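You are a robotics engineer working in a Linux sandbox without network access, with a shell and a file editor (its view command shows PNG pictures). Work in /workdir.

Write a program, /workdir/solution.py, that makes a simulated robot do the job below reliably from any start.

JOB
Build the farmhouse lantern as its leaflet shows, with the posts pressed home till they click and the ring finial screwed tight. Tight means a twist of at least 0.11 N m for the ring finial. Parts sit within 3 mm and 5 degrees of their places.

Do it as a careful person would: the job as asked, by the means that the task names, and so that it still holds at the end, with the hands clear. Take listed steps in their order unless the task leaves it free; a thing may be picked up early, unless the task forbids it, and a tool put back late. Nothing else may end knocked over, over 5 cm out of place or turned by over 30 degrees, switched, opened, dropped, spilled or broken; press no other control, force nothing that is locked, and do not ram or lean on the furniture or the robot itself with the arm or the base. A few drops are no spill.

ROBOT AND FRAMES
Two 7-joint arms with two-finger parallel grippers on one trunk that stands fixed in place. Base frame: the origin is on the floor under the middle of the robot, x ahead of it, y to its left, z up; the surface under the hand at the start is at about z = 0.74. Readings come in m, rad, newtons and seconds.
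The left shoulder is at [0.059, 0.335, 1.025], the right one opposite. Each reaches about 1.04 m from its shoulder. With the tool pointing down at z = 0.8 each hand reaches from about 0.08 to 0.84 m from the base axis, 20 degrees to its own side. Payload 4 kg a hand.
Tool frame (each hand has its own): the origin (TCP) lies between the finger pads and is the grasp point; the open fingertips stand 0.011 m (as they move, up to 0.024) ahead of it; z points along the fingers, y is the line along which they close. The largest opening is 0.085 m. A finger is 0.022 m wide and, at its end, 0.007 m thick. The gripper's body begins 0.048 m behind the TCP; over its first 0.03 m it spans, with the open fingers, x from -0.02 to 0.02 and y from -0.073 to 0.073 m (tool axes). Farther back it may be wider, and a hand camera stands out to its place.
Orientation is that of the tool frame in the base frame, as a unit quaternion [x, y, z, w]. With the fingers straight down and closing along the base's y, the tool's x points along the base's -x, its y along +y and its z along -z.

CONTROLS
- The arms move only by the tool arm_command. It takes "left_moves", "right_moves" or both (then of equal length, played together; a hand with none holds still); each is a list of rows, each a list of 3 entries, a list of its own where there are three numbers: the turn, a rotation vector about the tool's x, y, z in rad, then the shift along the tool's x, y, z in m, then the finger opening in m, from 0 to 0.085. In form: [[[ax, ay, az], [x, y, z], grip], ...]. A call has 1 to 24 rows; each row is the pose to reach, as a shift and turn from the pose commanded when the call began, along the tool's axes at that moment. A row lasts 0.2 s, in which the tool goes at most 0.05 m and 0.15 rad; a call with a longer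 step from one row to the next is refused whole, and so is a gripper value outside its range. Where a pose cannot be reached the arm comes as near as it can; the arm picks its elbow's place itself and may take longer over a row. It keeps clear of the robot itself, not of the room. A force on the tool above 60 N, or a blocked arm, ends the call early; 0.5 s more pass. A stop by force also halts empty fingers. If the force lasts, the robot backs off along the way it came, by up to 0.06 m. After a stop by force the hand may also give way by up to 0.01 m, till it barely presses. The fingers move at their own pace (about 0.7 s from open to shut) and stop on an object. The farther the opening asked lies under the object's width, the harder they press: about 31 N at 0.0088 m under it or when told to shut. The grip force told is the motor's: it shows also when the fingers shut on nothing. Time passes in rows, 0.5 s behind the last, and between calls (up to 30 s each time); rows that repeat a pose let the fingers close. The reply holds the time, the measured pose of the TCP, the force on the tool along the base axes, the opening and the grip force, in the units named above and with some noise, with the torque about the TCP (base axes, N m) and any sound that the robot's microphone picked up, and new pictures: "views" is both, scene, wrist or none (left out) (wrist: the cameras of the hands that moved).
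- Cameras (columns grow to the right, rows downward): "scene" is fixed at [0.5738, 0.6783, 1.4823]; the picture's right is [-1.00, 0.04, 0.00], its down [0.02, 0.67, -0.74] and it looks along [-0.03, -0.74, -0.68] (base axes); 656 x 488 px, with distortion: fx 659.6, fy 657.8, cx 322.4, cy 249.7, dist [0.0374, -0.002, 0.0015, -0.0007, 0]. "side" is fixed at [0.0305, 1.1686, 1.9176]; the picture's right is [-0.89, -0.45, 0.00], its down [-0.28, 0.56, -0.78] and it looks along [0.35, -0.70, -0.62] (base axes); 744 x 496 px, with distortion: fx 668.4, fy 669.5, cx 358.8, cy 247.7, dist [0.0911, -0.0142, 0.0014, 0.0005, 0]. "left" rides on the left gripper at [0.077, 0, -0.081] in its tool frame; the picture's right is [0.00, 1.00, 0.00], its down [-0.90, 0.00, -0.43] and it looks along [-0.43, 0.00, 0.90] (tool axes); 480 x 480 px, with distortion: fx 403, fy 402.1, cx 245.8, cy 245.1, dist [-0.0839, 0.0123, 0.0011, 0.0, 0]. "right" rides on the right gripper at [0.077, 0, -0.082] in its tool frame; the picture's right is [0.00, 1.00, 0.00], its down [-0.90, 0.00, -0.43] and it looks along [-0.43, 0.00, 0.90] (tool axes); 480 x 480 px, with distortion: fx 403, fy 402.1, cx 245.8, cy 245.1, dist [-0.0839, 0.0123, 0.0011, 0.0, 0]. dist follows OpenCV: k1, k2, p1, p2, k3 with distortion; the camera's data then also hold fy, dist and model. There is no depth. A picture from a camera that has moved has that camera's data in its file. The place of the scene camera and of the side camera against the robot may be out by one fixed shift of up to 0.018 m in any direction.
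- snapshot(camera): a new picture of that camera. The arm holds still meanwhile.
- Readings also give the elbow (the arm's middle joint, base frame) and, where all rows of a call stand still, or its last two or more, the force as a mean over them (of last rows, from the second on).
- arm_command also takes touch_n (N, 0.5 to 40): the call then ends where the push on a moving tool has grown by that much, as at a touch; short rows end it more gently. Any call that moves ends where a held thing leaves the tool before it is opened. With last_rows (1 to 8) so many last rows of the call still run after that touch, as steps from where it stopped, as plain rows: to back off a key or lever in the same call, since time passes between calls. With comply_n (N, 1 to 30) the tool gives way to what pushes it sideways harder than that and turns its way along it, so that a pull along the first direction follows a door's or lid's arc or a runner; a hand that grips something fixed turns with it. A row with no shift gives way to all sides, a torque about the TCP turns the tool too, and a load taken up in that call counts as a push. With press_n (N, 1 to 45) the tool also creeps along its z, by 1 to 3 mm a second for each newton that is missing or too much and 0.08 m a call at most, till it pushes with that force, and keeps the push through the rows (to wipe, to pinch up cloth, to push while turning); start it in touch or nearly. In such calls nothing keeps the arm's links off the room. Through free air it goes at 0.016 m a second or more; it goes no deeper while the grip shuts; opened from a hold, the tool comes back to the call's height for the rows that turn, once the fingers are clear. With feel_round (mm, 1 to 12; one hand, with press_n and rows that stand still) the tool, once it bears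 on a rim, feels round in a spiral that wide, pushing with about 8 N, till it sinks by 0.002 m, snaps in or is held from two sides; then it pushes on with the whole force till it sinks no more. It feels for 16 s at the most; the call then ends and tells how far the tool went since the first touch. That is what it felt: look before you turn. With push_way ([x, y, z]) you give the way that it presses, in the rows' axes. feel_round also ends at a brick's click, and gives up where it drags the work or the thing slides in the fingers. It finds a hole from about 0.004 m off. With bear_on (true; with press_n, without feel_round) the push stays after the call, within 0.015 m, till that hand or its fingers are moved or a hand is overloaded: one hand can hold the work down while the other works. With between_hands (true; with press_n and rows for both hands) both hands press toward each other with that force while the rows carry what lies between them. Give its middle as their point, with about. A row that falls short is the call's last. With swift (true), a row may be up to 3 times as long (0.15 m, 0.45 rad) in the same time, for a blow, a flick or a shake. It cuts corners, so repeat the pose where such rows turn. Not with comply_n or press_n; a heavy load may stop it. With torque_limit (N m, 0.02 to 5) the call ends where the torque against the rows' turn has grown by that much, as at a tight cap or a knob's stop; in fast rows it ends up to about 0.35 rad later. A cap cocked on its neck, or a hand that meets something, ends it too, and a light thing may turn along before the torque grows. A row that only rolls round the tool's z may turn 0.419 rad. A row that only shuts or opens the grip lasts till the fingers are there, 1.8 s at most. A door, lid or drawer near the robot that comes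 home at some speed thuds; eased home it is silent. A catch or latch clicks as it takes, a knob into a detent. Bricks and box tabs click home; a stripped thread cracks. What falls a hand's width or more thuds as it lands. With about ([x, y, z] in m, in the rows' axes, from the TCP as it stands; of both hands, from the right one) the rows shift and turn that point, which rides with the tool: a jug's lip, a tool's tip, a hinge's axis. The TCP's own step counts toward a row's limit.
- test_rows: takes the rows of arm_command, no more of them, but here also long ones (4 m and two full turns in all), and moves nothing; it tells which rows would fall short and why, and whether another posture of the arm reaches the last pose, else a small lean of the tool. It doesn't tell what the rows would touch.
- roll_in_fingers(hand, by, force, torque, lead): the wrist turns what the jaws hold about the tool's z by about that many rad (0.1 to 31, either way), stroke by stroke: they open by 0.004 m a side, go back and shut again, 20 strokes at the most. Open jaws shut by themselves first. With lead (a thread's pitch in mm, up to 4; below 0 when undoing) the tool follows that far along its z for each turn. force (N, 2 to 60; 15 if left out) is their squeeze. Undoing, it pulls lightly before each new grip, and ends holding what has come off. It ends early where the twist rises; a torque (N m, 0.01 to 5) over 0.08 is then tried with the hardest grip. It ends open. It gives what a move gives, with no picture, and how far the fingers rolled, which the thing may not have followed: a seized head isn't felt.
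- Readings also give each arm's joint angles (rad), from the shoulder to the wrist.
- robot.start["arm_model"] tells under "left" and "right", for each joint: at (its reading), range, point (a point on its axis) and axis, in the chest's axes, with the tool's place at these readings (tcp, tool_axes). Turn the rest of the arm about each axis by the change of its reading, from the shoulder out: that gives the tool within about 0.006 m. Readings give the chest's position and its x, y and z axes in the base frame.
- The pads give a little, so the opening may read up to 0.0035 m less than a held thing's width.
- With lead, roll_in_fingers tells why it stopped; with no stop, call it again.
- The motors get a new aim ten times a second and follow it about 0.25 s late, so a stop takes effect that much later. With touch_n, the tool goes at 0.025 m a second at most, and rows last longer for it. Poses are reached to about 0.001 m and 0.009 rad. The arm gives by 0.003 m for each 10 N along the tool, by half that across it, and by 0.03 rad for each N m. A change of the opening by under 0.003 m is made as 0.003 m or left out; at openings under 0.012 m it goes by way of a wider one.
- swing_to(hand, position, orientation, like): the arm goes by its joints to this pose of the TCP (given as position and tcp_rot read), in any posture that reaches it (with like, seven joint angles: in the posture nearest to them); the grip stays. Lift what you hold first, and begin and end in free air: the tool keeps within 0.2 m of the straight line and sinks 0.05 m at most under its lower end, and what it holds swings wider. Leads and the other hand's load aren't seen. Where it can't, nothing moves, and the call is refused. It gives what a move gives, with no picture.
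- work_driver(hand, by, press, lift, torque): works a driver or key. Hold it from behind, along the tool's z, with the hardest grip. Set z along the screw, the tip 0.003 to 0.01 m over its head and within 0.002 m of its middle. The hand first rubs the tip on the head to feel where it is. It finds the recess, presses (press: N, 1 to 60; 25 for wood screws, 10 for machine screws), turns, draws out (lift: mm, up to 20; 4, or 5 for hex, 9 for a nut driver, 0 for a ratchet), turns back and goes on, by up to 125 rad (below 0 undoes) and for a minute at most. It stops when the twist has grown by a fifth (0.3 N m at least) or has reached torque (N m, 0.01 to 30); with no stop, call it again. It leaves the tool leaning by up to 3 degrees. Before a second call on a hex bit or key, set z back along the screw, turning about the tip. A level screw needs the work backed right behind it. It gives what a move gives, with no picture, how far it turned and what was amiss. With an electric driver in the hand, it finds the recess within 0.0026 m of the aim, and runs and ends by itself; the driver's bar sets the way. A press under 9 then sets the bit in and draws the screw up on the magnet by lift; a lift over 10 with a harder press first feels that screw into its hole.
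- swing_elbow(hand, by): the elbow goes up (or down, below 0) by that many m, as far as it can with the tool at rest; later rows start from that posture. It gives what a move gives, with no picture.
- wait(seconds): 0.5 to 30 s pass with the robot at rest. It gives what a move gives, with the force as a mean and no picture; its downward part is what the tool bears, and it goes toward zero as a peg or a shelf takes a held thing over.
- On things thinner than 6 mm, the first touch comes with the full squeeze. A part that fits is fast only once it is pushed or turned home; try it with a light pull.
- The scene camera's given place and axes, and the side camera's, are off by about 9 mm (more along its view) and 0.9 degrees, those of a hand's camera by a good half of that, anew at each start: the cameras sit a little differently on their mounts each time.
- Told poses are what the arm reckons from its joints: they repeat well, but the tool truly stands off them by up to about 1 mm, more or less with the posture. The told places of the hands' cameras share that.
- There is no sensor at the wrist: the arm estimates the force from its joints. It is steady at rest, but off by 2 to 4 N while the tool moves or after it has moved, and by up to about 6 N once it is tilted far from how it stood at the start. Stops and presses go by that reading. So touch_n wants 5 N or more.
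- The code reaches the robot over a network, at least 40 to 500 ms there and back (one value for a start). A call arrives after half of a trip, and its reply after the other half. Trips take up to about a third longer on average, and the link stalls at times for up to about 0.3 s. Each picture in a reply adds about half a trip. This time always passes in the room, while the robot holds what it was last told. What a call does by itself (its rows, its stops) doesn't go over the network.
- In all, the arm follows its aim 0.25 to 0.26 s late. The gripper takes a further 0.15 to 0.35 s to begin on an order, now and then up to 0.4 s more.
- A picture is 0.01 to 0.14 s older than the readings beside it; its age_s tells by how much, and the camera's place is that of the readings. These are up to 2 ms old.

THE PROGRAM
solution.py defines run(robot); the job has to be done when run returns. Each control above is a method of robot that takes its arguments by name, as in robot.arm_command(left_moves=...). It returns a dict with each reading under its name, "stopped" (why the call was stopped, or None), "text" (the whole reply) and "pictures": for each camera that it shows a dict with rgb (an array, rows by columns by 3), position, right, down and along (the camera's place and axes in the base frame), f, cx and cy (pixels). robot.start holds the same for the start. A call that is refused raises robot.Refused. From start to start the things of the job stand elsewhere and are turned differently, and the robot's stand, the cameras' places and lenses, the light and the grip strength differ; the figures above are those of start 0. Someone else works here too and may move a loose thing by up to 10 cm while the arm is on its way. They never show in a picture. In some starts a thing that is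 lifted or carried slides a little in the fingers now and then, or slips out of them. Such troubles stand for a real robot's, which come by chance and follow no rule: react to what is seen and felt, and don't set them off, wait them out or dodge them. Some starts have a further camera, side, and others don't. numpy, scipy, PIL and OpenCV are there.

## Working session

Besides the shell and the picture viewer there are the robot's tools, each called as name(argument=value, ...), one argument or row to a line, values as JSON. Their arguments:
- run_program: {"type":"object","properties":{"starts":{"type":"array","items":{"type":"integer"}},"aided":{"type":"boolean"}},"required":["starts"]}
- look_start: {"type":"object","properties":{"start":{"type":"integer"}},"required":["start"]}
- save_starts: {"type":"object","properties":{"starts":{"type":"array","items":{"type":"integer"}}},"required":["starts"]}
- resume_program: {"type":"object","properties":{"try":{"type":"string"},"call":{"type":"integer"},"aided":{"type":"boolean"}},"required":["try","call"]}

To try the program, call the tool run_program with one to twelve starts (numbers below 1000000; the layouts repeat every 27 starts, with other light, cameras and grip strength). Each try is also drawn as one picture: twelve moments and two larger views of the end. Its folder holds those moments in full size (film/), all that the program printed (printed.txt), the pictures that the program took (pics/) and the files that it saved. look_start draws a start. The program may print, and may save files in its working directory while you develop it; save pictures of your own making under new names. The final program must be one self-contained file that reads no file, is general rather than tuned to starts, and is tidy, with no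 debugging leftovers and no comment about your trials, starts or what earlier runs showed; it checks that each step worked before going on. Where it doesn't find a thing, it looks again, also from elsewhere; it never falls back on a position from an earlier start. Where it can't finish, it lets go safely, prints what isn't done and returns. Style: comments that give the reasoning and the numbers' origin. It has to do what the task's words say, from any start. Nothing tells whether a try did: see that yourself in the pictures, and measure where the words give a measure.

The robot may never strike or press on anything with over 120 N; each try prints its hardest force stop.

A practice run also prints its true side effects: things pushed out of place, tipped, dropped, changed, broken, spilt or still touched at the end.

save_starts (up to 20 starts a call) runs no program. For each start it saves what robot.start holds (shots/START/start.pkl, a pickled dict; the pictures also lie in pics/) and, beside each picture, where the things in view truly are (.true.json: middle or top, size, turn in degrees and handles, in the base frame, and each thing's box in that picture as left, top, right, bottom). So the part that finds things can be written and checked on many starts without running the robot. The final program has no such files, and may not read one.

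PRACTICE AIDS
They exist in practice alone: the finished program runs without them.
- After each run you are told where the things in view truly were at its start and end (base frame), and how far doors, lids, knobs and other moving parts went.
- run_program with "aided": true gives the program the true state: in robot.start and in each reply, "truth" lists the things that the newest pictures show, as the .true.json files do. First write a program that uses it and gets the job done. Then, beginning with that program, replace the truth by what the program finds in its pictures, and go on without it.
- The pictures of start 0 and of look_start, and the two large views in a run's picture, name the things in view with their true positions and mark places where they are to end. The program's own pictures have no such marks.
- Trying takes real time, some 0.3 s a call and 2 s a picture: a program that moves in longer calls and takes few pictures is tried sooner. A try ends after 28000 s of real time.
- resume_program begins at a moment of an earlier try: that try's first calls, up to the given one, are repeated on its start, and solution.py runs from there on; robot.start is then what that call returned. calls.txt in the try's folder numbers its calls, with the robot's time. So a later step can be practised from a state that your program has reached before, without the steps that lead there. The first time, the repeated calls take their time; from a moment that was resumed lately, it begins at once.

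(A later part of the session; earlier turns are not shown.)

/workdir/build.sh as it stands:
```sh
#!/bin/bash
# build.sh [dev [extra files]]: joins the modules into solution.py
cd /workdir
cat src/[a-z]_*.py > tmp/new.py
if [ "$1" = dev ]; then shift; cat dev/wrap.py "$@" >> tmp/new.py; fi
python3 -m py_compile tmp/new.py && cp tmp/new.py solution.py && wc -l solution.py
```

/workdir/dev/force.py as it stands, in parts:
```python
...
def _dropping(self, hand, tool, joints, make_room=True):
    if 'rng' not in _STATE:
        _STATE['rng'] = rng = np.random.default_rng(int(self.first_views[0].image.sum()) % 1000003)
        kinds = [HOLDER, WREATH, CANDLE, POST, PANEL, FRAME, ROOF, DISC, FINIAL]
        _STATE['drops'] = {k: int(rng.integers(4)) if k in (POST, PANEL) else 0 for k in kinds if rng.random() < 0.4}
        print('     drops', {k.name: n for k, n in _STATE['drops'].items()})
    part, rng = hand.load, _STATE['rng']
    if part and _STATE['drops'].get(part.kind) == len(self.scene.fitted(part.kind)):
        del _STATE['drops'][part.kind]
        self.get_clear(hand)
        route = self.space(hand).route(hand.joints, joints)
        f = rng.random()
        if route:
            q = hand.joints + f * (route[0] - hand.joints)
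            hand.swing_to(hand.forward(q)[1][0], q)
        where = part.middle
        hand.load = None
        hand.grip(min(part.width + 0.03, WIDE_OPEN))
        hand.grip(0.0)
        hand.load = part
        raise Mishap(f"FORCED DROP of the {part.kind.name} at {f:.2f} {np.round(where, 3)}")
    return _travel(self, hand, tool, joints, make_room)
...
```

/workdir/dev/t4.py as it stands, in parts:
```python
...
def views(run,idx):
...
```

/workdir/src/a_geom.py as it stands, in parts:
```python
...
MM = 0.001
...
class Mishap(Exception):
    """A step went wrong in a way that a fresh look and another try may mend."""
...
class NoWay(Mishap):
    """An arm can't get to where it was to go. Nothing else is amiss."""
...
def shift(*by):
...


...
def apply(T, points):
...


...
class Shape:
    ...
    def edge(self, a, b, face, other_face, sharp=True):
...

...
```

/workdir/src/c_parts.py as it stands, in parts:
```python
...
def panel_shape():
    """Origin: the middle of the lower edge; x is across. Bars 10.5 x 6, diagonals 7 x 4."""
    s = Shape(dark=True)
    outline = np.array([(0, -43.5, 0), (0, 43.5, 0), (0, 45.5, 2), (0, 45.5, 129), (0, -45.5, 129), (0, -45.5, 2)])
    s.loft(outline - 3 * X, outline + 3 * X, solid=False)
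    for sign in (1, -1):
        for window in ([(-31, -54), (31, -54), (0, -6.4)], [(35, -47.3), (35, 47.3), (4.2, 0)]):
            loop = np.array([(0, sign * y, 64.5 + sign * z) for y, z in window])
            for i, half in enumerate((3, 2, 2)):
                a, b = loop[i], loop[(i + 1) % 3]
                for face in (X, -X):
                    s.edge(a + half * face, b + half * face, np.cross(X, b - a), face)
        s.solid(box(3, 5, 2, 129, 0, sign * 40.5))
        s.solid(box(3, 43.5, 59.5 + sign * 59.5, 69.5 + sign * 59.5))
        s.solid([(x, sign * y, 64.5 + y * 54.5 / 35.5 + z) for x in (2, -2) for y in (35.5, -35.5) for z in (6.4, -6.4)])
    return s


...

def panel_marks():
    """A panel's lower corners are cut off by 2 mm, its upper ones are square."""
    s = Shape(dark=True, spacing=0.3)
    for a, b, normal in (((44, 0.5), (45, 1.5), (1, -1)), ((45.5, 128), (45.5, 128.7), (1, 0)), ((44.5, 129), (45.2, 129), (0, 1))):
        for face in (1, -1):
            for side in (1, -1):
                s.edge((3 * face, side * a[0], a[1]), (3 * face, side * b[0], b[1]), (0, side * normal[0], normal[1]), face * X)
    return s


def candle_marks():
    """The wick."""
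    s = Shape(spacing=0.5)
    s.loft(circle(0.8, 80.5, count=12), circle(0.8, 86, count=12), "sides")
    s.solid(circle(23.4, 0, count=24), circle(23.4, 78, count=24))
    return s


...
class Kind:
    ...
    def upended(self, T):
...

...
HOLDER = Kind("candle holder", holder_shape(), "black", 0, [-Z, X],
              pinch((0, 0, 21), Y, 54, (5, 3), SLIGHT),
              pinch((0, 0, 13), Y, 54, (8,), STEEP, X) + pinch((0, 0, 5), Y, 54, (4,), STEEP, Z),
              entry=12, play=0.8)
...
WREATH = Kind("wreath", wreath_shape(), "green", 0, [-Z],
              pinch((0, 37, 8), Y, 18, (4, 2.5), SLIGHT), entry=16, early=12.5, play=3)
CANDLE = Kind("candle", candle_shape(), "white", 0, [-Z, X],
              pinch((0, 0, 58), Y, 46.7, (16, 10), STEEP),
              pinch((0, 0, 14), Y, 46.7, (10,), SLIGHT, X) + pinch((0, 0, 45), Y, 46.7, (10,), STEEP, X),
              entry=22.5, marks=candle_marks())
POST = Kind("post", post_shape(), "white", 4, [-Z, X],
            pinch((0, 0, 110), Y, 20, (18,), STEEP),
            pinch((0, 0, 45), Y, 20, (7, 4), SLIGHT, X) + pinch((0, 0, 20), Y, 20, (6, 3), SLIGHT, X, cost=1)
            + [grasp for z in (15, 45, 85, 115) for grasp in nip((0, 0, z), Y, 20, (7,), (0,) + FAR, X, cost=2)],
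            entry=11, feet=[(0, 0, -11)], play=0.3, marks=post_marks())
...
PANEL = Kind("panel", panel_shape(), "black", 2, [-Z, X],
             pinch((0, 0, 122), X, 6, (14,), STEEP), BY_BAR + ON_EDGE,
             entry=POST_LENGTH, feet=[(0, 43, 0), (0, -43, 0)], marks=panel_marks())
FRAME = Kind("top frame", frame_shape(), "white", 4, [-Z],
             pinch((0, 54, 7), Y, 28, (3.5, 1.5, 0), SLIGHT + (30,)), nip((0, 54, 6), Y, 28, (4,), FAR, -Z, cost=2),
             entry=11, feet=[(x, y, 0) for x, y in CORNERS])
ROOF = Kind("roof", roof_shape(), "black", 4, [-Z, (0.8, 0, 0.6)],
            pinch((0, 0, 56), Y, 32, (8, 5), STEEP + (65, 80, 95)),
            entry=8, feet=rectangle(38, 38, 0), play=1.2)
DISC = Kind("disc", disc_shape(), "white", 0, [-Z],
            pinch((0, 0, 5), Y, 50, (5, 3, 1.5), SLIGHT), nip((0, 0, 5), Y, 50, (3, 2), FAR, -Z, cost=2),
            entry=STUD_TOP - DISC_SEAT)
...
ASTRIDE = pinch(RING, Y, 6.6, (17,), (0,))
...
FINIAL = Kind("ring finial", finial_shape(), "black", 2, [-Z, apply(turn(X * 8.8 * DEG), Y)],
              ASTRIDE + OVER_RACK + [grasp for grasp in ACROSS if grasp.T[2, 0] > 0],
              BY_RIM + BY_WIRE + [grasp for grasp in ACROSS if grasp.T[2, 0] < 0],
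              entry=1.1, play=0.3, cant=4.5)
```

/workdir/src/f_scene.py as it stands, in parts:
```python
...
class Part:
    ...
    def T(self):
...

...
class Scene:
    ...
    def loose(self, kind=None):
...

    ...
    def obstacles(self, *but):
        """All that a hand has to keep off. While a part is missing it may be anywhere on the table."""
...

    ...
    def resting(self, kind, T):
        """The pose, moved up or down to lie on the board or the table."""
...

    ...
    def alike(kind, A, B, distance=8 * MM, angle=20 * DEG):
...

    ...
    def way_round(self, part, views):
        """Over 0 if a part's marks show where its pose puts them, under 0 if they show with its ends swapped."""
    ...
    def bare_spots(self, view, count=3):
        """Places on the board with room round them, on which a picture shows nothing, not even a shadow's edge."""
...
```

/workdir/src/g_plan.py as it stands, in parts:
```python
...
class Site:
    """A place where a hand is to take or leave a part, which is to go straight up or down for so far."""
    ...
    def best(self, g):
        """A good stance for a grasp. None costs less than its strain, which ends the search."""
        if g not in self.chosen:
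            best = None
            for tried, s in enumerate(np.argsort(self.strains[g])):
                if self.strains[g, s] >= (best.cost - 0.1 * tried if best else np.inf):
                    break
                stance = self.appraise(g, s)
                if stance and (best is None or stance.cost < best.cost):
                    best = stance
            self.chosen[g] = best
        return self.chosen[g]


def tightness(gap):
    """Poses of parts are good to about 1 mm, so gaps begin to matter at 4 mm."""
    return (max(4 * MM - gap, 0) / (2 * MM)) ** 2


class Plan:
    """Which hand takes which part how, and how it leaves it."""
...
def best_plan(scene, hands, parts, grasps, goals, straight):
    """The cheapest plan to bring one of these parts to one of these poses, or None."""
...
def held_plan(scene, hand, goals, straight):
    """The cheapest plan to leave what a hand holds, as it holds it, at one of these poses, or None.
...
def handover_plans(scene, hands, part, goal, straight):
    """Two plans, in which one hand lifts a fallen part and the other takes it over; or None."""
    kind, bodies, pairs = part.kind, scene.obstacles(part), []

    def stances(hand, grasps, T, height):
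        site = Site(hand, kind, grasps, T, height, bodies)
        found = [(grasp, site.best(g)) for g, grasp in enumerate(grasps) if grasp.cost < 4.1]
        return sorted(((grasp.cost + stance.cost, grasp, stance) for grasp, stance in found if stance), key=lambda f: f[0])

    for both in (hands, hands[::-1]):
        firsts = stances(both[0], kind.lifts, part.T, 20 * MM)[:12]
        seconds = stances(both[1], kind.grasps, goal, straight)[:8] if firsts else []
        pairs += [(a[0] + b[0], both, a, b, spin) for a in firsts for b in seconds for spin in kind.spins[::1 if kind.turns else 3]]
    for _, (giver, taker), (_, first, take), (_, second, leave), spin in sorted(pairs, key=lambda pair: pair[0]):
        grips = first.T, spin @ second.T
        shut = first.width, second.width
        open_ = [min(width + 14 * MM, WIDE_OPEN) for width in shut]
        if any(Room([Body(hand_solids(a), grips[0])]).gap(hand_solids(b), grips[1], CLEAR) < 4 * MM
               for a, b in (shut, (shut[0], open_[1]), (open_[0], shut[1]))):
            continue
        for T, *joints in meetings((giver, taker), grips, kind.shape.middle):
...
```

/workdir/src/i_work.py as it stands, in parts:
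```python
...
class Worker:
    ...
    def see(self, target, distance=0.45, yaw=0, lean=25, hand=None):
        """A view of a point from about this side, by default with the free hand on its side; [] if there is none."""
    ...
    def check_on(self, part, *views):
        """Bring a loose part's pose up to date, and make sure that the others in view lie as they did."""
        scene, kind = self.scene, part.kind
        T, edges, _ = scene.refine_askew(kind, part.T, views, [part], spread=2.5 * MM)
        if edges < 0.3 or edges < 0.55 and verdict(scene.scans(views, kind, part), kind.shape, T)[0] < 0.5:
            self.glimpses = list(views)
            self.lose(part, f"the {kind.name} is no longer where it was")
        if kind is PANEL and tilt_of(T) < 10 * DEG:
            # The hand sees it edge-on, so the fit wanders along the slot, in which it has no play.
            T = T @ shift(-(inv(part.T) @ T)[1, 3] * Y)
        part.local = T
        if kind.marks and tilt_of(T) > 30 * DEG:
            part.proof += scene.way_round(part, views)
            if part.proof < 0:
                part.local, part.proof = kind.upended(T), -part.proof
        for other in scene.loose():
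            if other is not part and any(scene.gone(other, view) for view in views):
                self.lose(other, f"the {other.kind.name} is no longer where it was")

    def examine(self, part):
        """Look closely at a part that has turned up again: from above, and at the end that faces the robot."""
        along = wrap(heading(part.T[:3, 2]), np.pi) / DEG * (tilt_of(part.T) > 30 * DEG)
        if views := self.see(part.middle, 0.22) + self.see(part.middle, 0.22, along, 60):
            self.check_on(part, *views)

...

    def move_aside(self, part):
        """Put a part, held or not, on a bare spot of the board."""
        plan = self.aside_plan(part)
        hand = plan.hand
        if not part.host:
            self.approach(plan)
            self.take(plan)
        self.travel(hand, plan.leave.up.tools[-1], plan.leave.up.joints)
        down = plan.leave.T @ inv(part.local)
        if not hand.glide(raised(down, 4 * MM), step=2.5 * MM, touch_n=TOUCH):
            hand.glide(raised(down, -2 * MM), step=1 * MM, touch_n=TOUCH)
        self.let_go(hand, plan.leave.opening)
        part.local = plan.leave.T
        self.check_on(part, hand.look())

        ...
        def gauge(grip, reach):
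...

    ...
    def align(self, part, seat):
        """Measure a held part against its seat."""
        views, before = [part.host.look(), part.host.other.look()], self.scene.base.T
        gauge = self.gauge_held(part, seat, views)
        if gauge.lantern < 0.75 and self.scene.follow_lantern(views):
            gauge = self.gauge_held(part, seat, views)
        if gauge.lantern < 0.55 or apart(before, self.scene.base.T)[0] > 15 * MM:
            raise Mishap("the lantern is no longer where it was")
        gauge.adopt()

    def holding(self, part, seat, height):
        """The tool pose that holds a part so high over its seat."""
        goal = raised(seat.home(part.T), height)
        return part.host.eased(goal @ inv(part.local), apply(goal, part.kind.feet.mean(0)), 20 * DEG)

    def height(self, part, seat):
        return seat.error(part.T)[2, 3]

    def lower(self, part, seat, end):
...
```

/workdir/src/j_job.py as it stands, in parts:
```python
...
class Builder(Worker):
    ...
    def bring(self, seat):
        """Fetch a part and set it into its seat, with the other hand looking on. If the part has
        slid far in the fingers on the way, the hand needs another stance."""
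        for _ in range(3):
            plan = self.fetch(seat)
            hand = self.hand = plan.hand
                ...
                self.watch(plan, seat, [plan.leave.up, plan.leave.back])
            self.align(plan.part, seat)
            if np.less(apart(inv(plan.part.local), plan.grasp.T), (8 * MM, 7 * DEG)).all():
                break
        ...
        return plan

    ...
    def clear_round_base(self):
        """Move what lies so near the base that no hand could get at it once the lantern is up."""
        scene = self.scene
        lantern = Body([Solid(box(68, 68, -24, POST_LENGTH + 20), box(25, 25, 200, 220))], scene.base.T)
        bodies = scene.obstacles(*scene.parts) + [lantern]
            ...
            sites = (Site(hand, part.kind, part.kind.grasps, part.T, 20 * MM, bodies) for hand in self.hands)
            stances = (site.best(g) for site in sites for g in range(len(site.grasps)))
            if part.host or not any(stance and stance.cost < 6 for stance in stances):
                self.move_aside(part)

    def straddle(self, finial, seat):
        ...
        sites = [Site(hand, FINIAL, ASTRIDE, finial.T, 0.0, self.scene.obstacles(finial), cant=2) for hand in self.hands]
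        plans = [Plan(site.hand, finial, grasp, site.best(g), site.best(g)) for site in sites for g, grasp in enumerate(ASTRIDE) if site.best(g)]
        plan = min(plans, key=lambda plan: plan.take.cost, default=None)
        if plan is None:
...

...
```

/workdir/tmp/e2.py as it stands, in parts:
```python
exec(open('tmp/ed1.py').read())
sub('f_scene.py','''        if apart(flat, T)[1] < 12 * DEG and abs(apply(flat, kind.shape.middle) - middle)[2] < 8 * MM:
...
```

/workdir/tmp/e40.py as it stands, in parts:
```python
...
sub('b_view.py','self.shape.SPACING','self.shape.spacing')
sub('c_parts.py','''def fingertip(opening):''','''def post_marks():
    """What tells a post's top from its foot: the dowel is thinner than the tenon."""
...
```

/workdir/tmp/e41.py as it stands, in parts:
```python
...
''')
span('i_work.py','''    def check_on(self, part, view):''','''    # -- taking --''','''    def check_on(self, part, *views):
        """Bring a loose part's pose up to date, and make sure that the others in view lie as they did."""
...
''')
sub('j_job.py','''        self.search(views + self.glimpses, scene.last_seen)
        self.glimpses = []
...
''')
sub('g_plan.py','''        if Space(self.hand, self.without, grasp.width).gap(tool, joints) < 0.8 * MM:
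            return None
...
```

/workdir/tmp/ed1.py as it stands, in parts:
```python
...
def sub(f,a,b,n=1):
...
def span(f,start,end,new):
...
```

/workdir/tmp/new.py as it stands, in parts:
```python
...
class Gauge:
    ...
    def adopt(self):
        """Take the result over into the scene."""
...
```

View /workdir/tmp/corners.png

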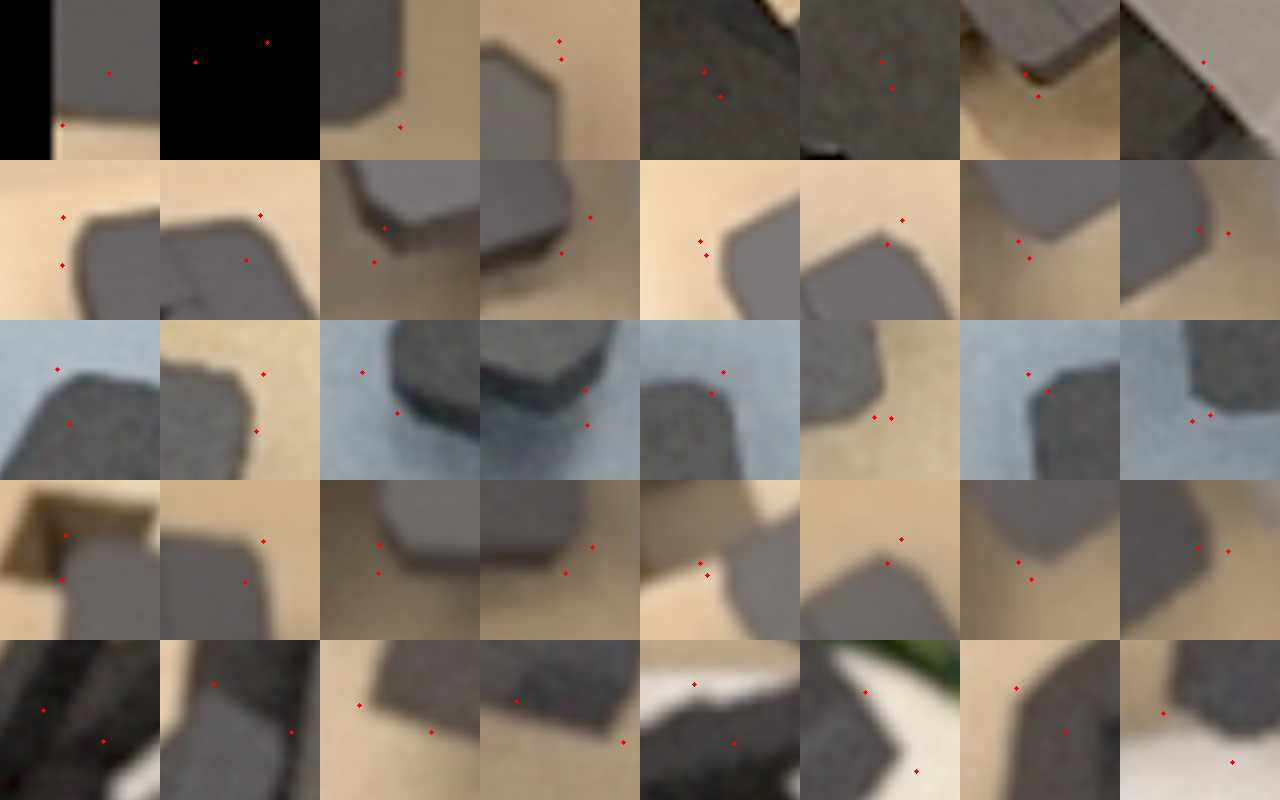

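```bash
cd /workdir && cat > tmp/e30.py <<'E'
exec(open('tmp/ed1.py').read())
sub('c_parts.py','''    """Origin: the middle of the lower edge; x is across. Bars 10.5 x 6, diagonals 7 x 4."""''','''    """Origin: the middle of the lower edge; x is across. Bars 10.5 x 6, diagonals 7 x 4. Its ends are alike."""''')
sub('c_parts.py','''    outline = np.array([(0, -43.5, 0), (0, 43.5, 0), (0, 45.5, 2), (0, 45.5, 129), (0, -45.5, 129), (0, -45.5, 2)])
''','''    half = np.array([(0, 43.5, 0), (0, 45.5, 2), (0, 45.5, 127), (0, 43.5, 129)])
    outline = np.vstack([half, half[::-1] * (1, -1, 1)])
''')
sub('c_parts.py','''            for i, half in enumerate((3, 2, 2)):
                a, b = loop[i], loop[(i + 1) % 3]
                for face in (X, -X):
                    s.edge(a + half * face, b + half * face, np.cross(X, b - a), face)''','''            for i, depth in enumerate((3, 2, 2)):
                a, b = loop[i], loop[(i + 1) % 3]
                for face in (X, -X):
                    s.edge(a + depth * face, b + depth * face, np.cross(X, b - a), face)''')
span('c_parts.py','def panel_marks','def candle_marks','')
sub('c_parts.py',', marks=panel_marks())',')')

sub('g_plan.py','''        return self.chosen[g]

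''','''        return self.chosen[g]

    def workable(self, count):
        """Up to so many of the grasps that work here, cheapest first: the whole cost, the grasp and its stance."""
        order = np.argsort(self.strains.min(1) + [grasp.cost for grasp in self.grasps])
        found = ((self.grasps[g].cost + stance.cost, self.grasps[g], stance) for g in order if (stance := self.best(g)))
        return sorted(islice(found, count), key=lambda choice: choice[0])

''')
span('g_plan.py','''    def stances(hand, grasps, T, height):''','''        pairs += [''','''    for both in (hands, hands[::-1]):
        firsts = Site(both[0], kind, kind.lifts, part.T, 20 * MM, bodies).workable(12)
        seconds = Site(both[1], kind, kind.grasps, goal, straight, bodies).workable(8) if firsts else []
''')
sub('g_plan.py','''scene.obstacles(part), []

    for both''','''scene.obstacles(part), []
    for both''')
span('i_work.py','''        scene, kind = self.scene, part.kind
        for side in sorted(''','''    def move_aside''','''        scene, kind = self.scene, part.kind
        sites = [Site(hand, kind, kind.lifts, part.T, 20 * MM, scene.obstacles(part)) for hand in self.hands if not part.host]
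        lifts = list(dict.fromkeys(grasp for site in sites for _, grasp, _ in site.workable(16)))
        if not (part.host or lifts):
            raise NoWay(f"no hand gets at the {kind.name}")
        for side in sorted((-0.22, 0.0, 0.22), key=lambda side: abs(side - part.T[1, 3] + scene.board[1, 3])):
            spots = [spot for view in self.see(apply(scene.board, (-0.03, side, 0))) for spot in scene.bare_spots(view)]
            for poses in kind.on_board:
                goals = [scene.resting(kind, shift(spot) @ T @ shift(-kind.shape.middle)) for spot in spots for T in poses]
                plan = held_plan(scene, part.host, goals, 10 * MM) if part.host else best_plan(scene, self.hands, [part], lifts, goals, 10 * MM)
                if plan:
                    return plan
        raise NoWay(f"the {kind.name} can't be put on a bare spot")

''')
sub('i_work.py','''        """Measure a held part against its seat."""''','''        """Measure a held part against its seat. Returns the views."""''')
sub('i_work.py','''            raise Mishap("the lantern is no longer where it was")
        gauge.adopt()
''','''            raise Mishap("the lantern is no longer where it was")
        gauge.adopt()
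        return views

    def check_ends(self, part, views):
        """Of a part that has lain on its side, make sure in the hand which end is up. Its marks score
        -2 at the least when it is held right, and -8 or less when it is upside down."""
        if part.proof and (balance := self.scene.way_round(part, views)) < -4.5:
            part.local, part.proof = part.kind.upended(part.local), -balance
            raise Mishap(f"the {part.kind.name} is held upside down")
''')
sub('j_job.py','''            self.align(plan.part, seat)
            if np.less''','''            self.check_ends(plan.part, self.align(plan.part, seat))
            if np.less''')
sub('j_job.py','''        """Move what lies so near the base that no hand could get at it once the lantern is up."""
        scene = self.scene
''','''        """Move what lies so near the base that no hand could get at it once the lantern is up. The finial
        is too small to tell from afar how it lies."""
        scene = self.scene
        for finial in scene.loose(FINIAL):
            self.examine(finial)
''')
sub('j_job.py','''            stances = (site.best(g) for site in sites for g in range(len(site.grasps)))
            if part.host or not any(stance and stance.cost < 6 for stance in stances):''','''            if part.host or not any(stance.cost < 6 for site in sites for _, _, stance in site.workable(12)):''')
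sub('i_work.py','''        """Look closely at a part that has turned up again: from above, and at the end that faces the robot."""''','''        """Look closely at a loose part: from above, and at the end that faces the robot."""''')
sub('j_job.py','''        plans = [Plan(site.hand, finial, grasp, site.best(g), site.best(g)) for site in sites for g, grasp in enumerate(ASTRIDE) if site.best(g)]
''','''        plans = [Plan(site.hand, finial, grasp, stance, stance) for site in sites for _, grasp, stance in site.workable(2)]
''')
E
python3 tmp/e30.py && grep -n "panel_marks" -r src dev/*.py | head; sed -n '/^def handover_plans/,/grips = /p' src/g_plan.py; cat dev/s50.py; cat dev/mock.py | head -80
```

```text
def handover_plans(scene, hands, part, goal, straight):
    """Two plans, in which one hand lifts a fallen part and the other takes it over; or None."""
    kind, bodies, pairs = part.kind, scene.obstacles(part), []
    for both in (hands, hands[::-1]):
        firsts = Site(both[0], kind, kind.lifts, part.T, 20 * MM, bodies).workable(12)
        seconds = Site(both[1], kind, kind.grasps, goal, straight, bodies).workable(8) if firsts else []
        pairs += [(a[0] + b[0], both, a, b, spin) for a in firsts for b in seconds for spin in kind.spins[::1 if kind.turns else 3]]
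    for _, (giver, taker), (_, first, take), (_, second, leave), spin in sorted(pairs, key=lambda pair: pair[0]):
        grips = first.T, spin @ second.T
exec(open('/workdir/dev/snap.py').read())
def lifts(W,p,bodies=None,G=None):
    L=[];G=G or p.kind.lifts
    for h in W.hands:
        site=Site(h,p.kind,G,p.T,20*MM,bodies or W.scene.obstacles(p))
        for g,gr in enumerate(G):
            b=site.best(g)
            if b: L.append((round(gr.cost+b.cost,1),round(gr.cost,1),h.name,round(gr.width/MM,1),_desc(b.T@gr.T)))
    return sorted(L)
if __name__=='__main__':
  for r,k in ((214,0),(214,-1),(223,-1),(228,-1),(234,-1),(220,-1),(224,-1),(232,-1)):
    run=f'029_start{r}';s=snaps(run,'aside')[k];W=restore(run,s);p=W.part;W.scene.wary=False;t=time.time()
    L=lifts(W,p);print(r,p.kind.name,len(p.kind.lifts),len(L),round(time.time()-t,1),'x',p.T[:3,0],'z',p.T[:3,2])
    for l in L[:3]: print('   ',*l)
    if r==214 and k==0:
        for l in lifts(W,p,W.scene.obstacles(p,*W.scene.loose(FRAME)))[:3]: print('   no frame',*l)
exec(open('/workdir/dev/lay.py').read())
import copy,traceback
class Mock:
    """Kinematics only."""
    class Refused(Exception): pass
    def __init__(s):
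        s.start=START;s.state={k:v for k,v in START.items() if k!='pictures'};s.t=0;s.swings=0;s.width={}
    def bind(s,W): s.W=W;s.H={h.name:h for h in W.hands};s.cmd={n:h.T for n,h in s.H.items()}
    def put(s,n,T,q):
        s.cmd[n]=T;s.state=dict(s.state);s.state.update({n+'_position':T[:3,3].copy(),n+'_tcp_rot':Rotation.from_matrix(T[:3,:3]).as_quat(),n+'_joint angles':q,'text':'','stopped':None})
    def swing_to(s,hand,position,orientation,like):
        s.t+=2+2*np.abs(np.array(like)-s.H[hand].joints).max();s.swings+=1
        s.put(hand,pose(Rotation.from_quat(orientation).as_matrix(),position),np.array(like));return s.state
    def arm_command(s,**kw):
        n='left' if 'left_moves' in kw else 'right';rows=kw[n+'_moves'];h=s.H[n];q=h.joints;T0=T=s.cmd[n];s.t+=0.6+0.2*len(rows)
        if 'touch_n' in kw and any(f.name=='press_home' for f in traceback.extract_stack()[-5:-4]): rows=rows[:4]
        if traceback.extract_stack()[-4].name=='wring': rows=[]
        g=h.order
        for r,p,g in rows:
            N=T0@from_six(np.r_[r,p]);d,a=apart(T,N);T=N
            if d>0.05 or a>(0.419 if norm(np.array(r)[:2])<1e-3 else 0.15): print('   ROW TOO LONG',d,a,[f.name for f in traceback.extract_stack()[-5:-1]])
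            f=h.following(T,q)
            if f is None: s.short=getattr(s,'short',0)+1;s.where=[f.name for f in traceback.extract_stack()[-5:-1]]
            else: q=f
        s.put(n,T,q);s.state[n+'_opening']=max(g,s.width.get(n,0),0.0066*bool(s.W.scene.fitted(FINIAL)))
        if 'press_n' in kw: s.state['text']='heard: snap'
        if 'touch_n' in kw and any(f.name=='press_home' for f in traceback.extract_stack()[-5:-4]): s.state['stopped']='asked'
        if 'torque_limit' in kw and s.W.seat:
            s.strokes=getattr(s,'strokes',0)+1
            if s.W.seat.to_go(s.W.scene.fitted(FINIAL)[0].T)<0.2*MM: s.state['stopped']='asked';s.state[n+'_moment']=[0,0,0.5]
        return s.state
def mocked(k):
    M=Mock();W=Builder(M);M.bind(W);W.scene=world(k);W.survey=lambda:None;W.M=M
    W.check_on=lambda part,*views:None
    old_close=W.close_on
    def close_on(plan,look):
        M.width[plan.hand.name]=plan.grasp.width;old_close(plan,lambda:None)
    W.close_on=close_on
    W.align=lambda *a,**k:None
    for h in W.hands:
        h.look=lambda:None
        h.swing_to(h.forward(h.parked)[1][0],h.parked)
    def sink(part,seat,aside):
        W.lower(part,seat,part.kind.early)
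    old_let=W.let_go
    def let_go(hand,o): M.width.pop(hand.name,0);old_let(hand,o)
    def gauge_free(part,seat,views,bar=0):
        T=seat.home(raised(part.T,-0.5*MM*(part.kind is FINIAL and bool(part.host) and seat.to_go(part.T)>5*MM)));part.local=inv(part.host.T)@T if part.host else T;return True
    def bare(view,count=3):
        class V:
            image=np.ones((480,480,3),np.float32)
            project=staticmethod(lambda p:np.full(p.shape[:-1]+(2,),100.)+500*(p[...,1:2]>W.scene.board[1,3]+0.03))
            inside=staticmethod(lambda p:(p<480).all(-1))
        return Scene.bare_spots(W.scene,V)
    W.scene.bare_spots=bare
    W.sink=sink;W.gauge_free=gauge_free;W.let_go=let_go;W.search=lambda *a:None
    W.persist=lambda what,step,*a,tries=1:Builder.persist(W,what,step,*a,tries=1)
    return W
if __name__=='__main__':
    import builtins
    verbose=len(sys.argv)>2
    def print(*a):
        if verbose or not str(a[0]).startswith('done'): builtins.print(*a)
    D=[];_d=Gauge.doubt
    def dd(s,v): D.append(_d(s,v));return D[-1]
    Gauge.doubt=dd
    for k in eval(sys.argv[1]):
        W=mocked(k);t=time.time();old=W.viewpoint
        def vp(plan,seat,ways):
            t=time.time();r=old(plan,seat,ways)
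            if verbose or r is None and len(ways)<4: print('   view',seat.kind.name,plan.hand.name,desc(plan.leave.back.tools[0]),'|',r and desc(r[0]),r and np.round(apply(r[0]@plan.hand.other.mount,[0,0,0])-seat.T[:3,3],2),round(time.time()-t,1),'doubts',np.round(np.percentile(D or [0],[0,50,100])*1000,2),len(D));D.clear()
            return r
        W.viewpoint=vp
        try: W.build()
        except Unfinished as e: print('UNFINISHED',e)
        print('layout',k,'t',round(W.M.t),'swings',W.M.swings,'short rows',getattr(W.M,'short',0),getattr(W.M,'where',''),'cpu',round(time.time()-t))
```

```bash
cd /workdir && python3 - <<'E'
s=open('dev/force.py').read()
s=s.replace("kinds = [HOLDER, WREATH, CANDLE, POST, PANEL, FRAME, ROOF, DISC, FINIAL]","kinds = {CANDLE: 0.2, POST: 0.5, PANEL: 0.6, FRAME: 0.15, ROOF: 0.15, DISC: 0.5, FINIAL: 0.5}")
s=s.replace("rng.random() < 0.4}","rng.random() < kinds[k]}")
open('dev/force.py','w').write(s)
E
export OMP_NUM_THREADS=1; (timeout 560 python3 dev/mock.py "[25,16,18,12,21,1,4,7,9,14,19]" > tmp/m1.txt 2>&1 &) ; timeout 560 python3 dev/mock.py "[0,2,3,5,6,8,10,11,13,15,23]" > tmp/m2.txt 2>&1; sleep 20; cat tmp/m1.txt tmp/m2.txt
```

```text
layout 25 t 832 swings 87 short rows 0  cpu 34
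layout 16 t 760 swings 77 short rows 6 ['approach', 'grip', 'play', 'call'] cpu 36
layout 18 t 773 swings 77 short rows 0  cpu 36
layout 12 t 827 swings 82 short rows 21 ['approach', 'grip', 'play', 'call'] cpu 45
layout 21 t 782 swings 79 short rows 0  cpu 32
layout 1 t 801 swings 79 short rows 4 ['approach', 'grip', 'play', 'call'] cpu 30
layout 4 t 817 swings 83 short rows 5 ['approach', 'grip', 'play', 'call'] cpu 35
layout 7 t 830 swings 89 short rows 0  cpu 33
layout 9 t 822 swings 89 short rows 0  cpu 35
layout 14 t 842 swings 86 short rows 5 ['approach', 'grip', 'play', 'call'] cpu 35
layout 19 t 814 swings 85 short rows 0  cpu 38
layout 0 t 848 swings 87 short rows 5 ['approach', 'grip', 'play', 'call'] cpu 39
layout 2 t 854 swings 94 short rows 0  cpu 34
layout 3 t 791 swings 81 short rows 0  cpu 37
layout 5 t 801 swings 80 short rows 4 ['approach', 'grip', 'play', 'call'] cpu 35
layout 6 t 773 swings 79 short rows 0  cpu 32
layout 8 t 834 swings 86 short rows 5 ['approach', 'grip', 'play', 'call'] cpu 32
layout 10 t 807 swings 87 short rows 0  cpu 33
layout 11 t 813 swings 87 short rows 0  cpu 32
layout 13 t 833 swings 86 short rows 5 ['approach', 'grip', 'play', 'call'] cpu 32
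layout 15 t 854 swings 89 short rows 5 ['approach', 'grip', 'play', 'call'] cpu 36
layout 23 t 829 swings 84 short rows 5 ['approach', 'grip', 'play', 'call'] cpu 32
```

```bash
cd /workdir && ./build.sh dev dev/force.py
```

```text
3040 solution.py
```

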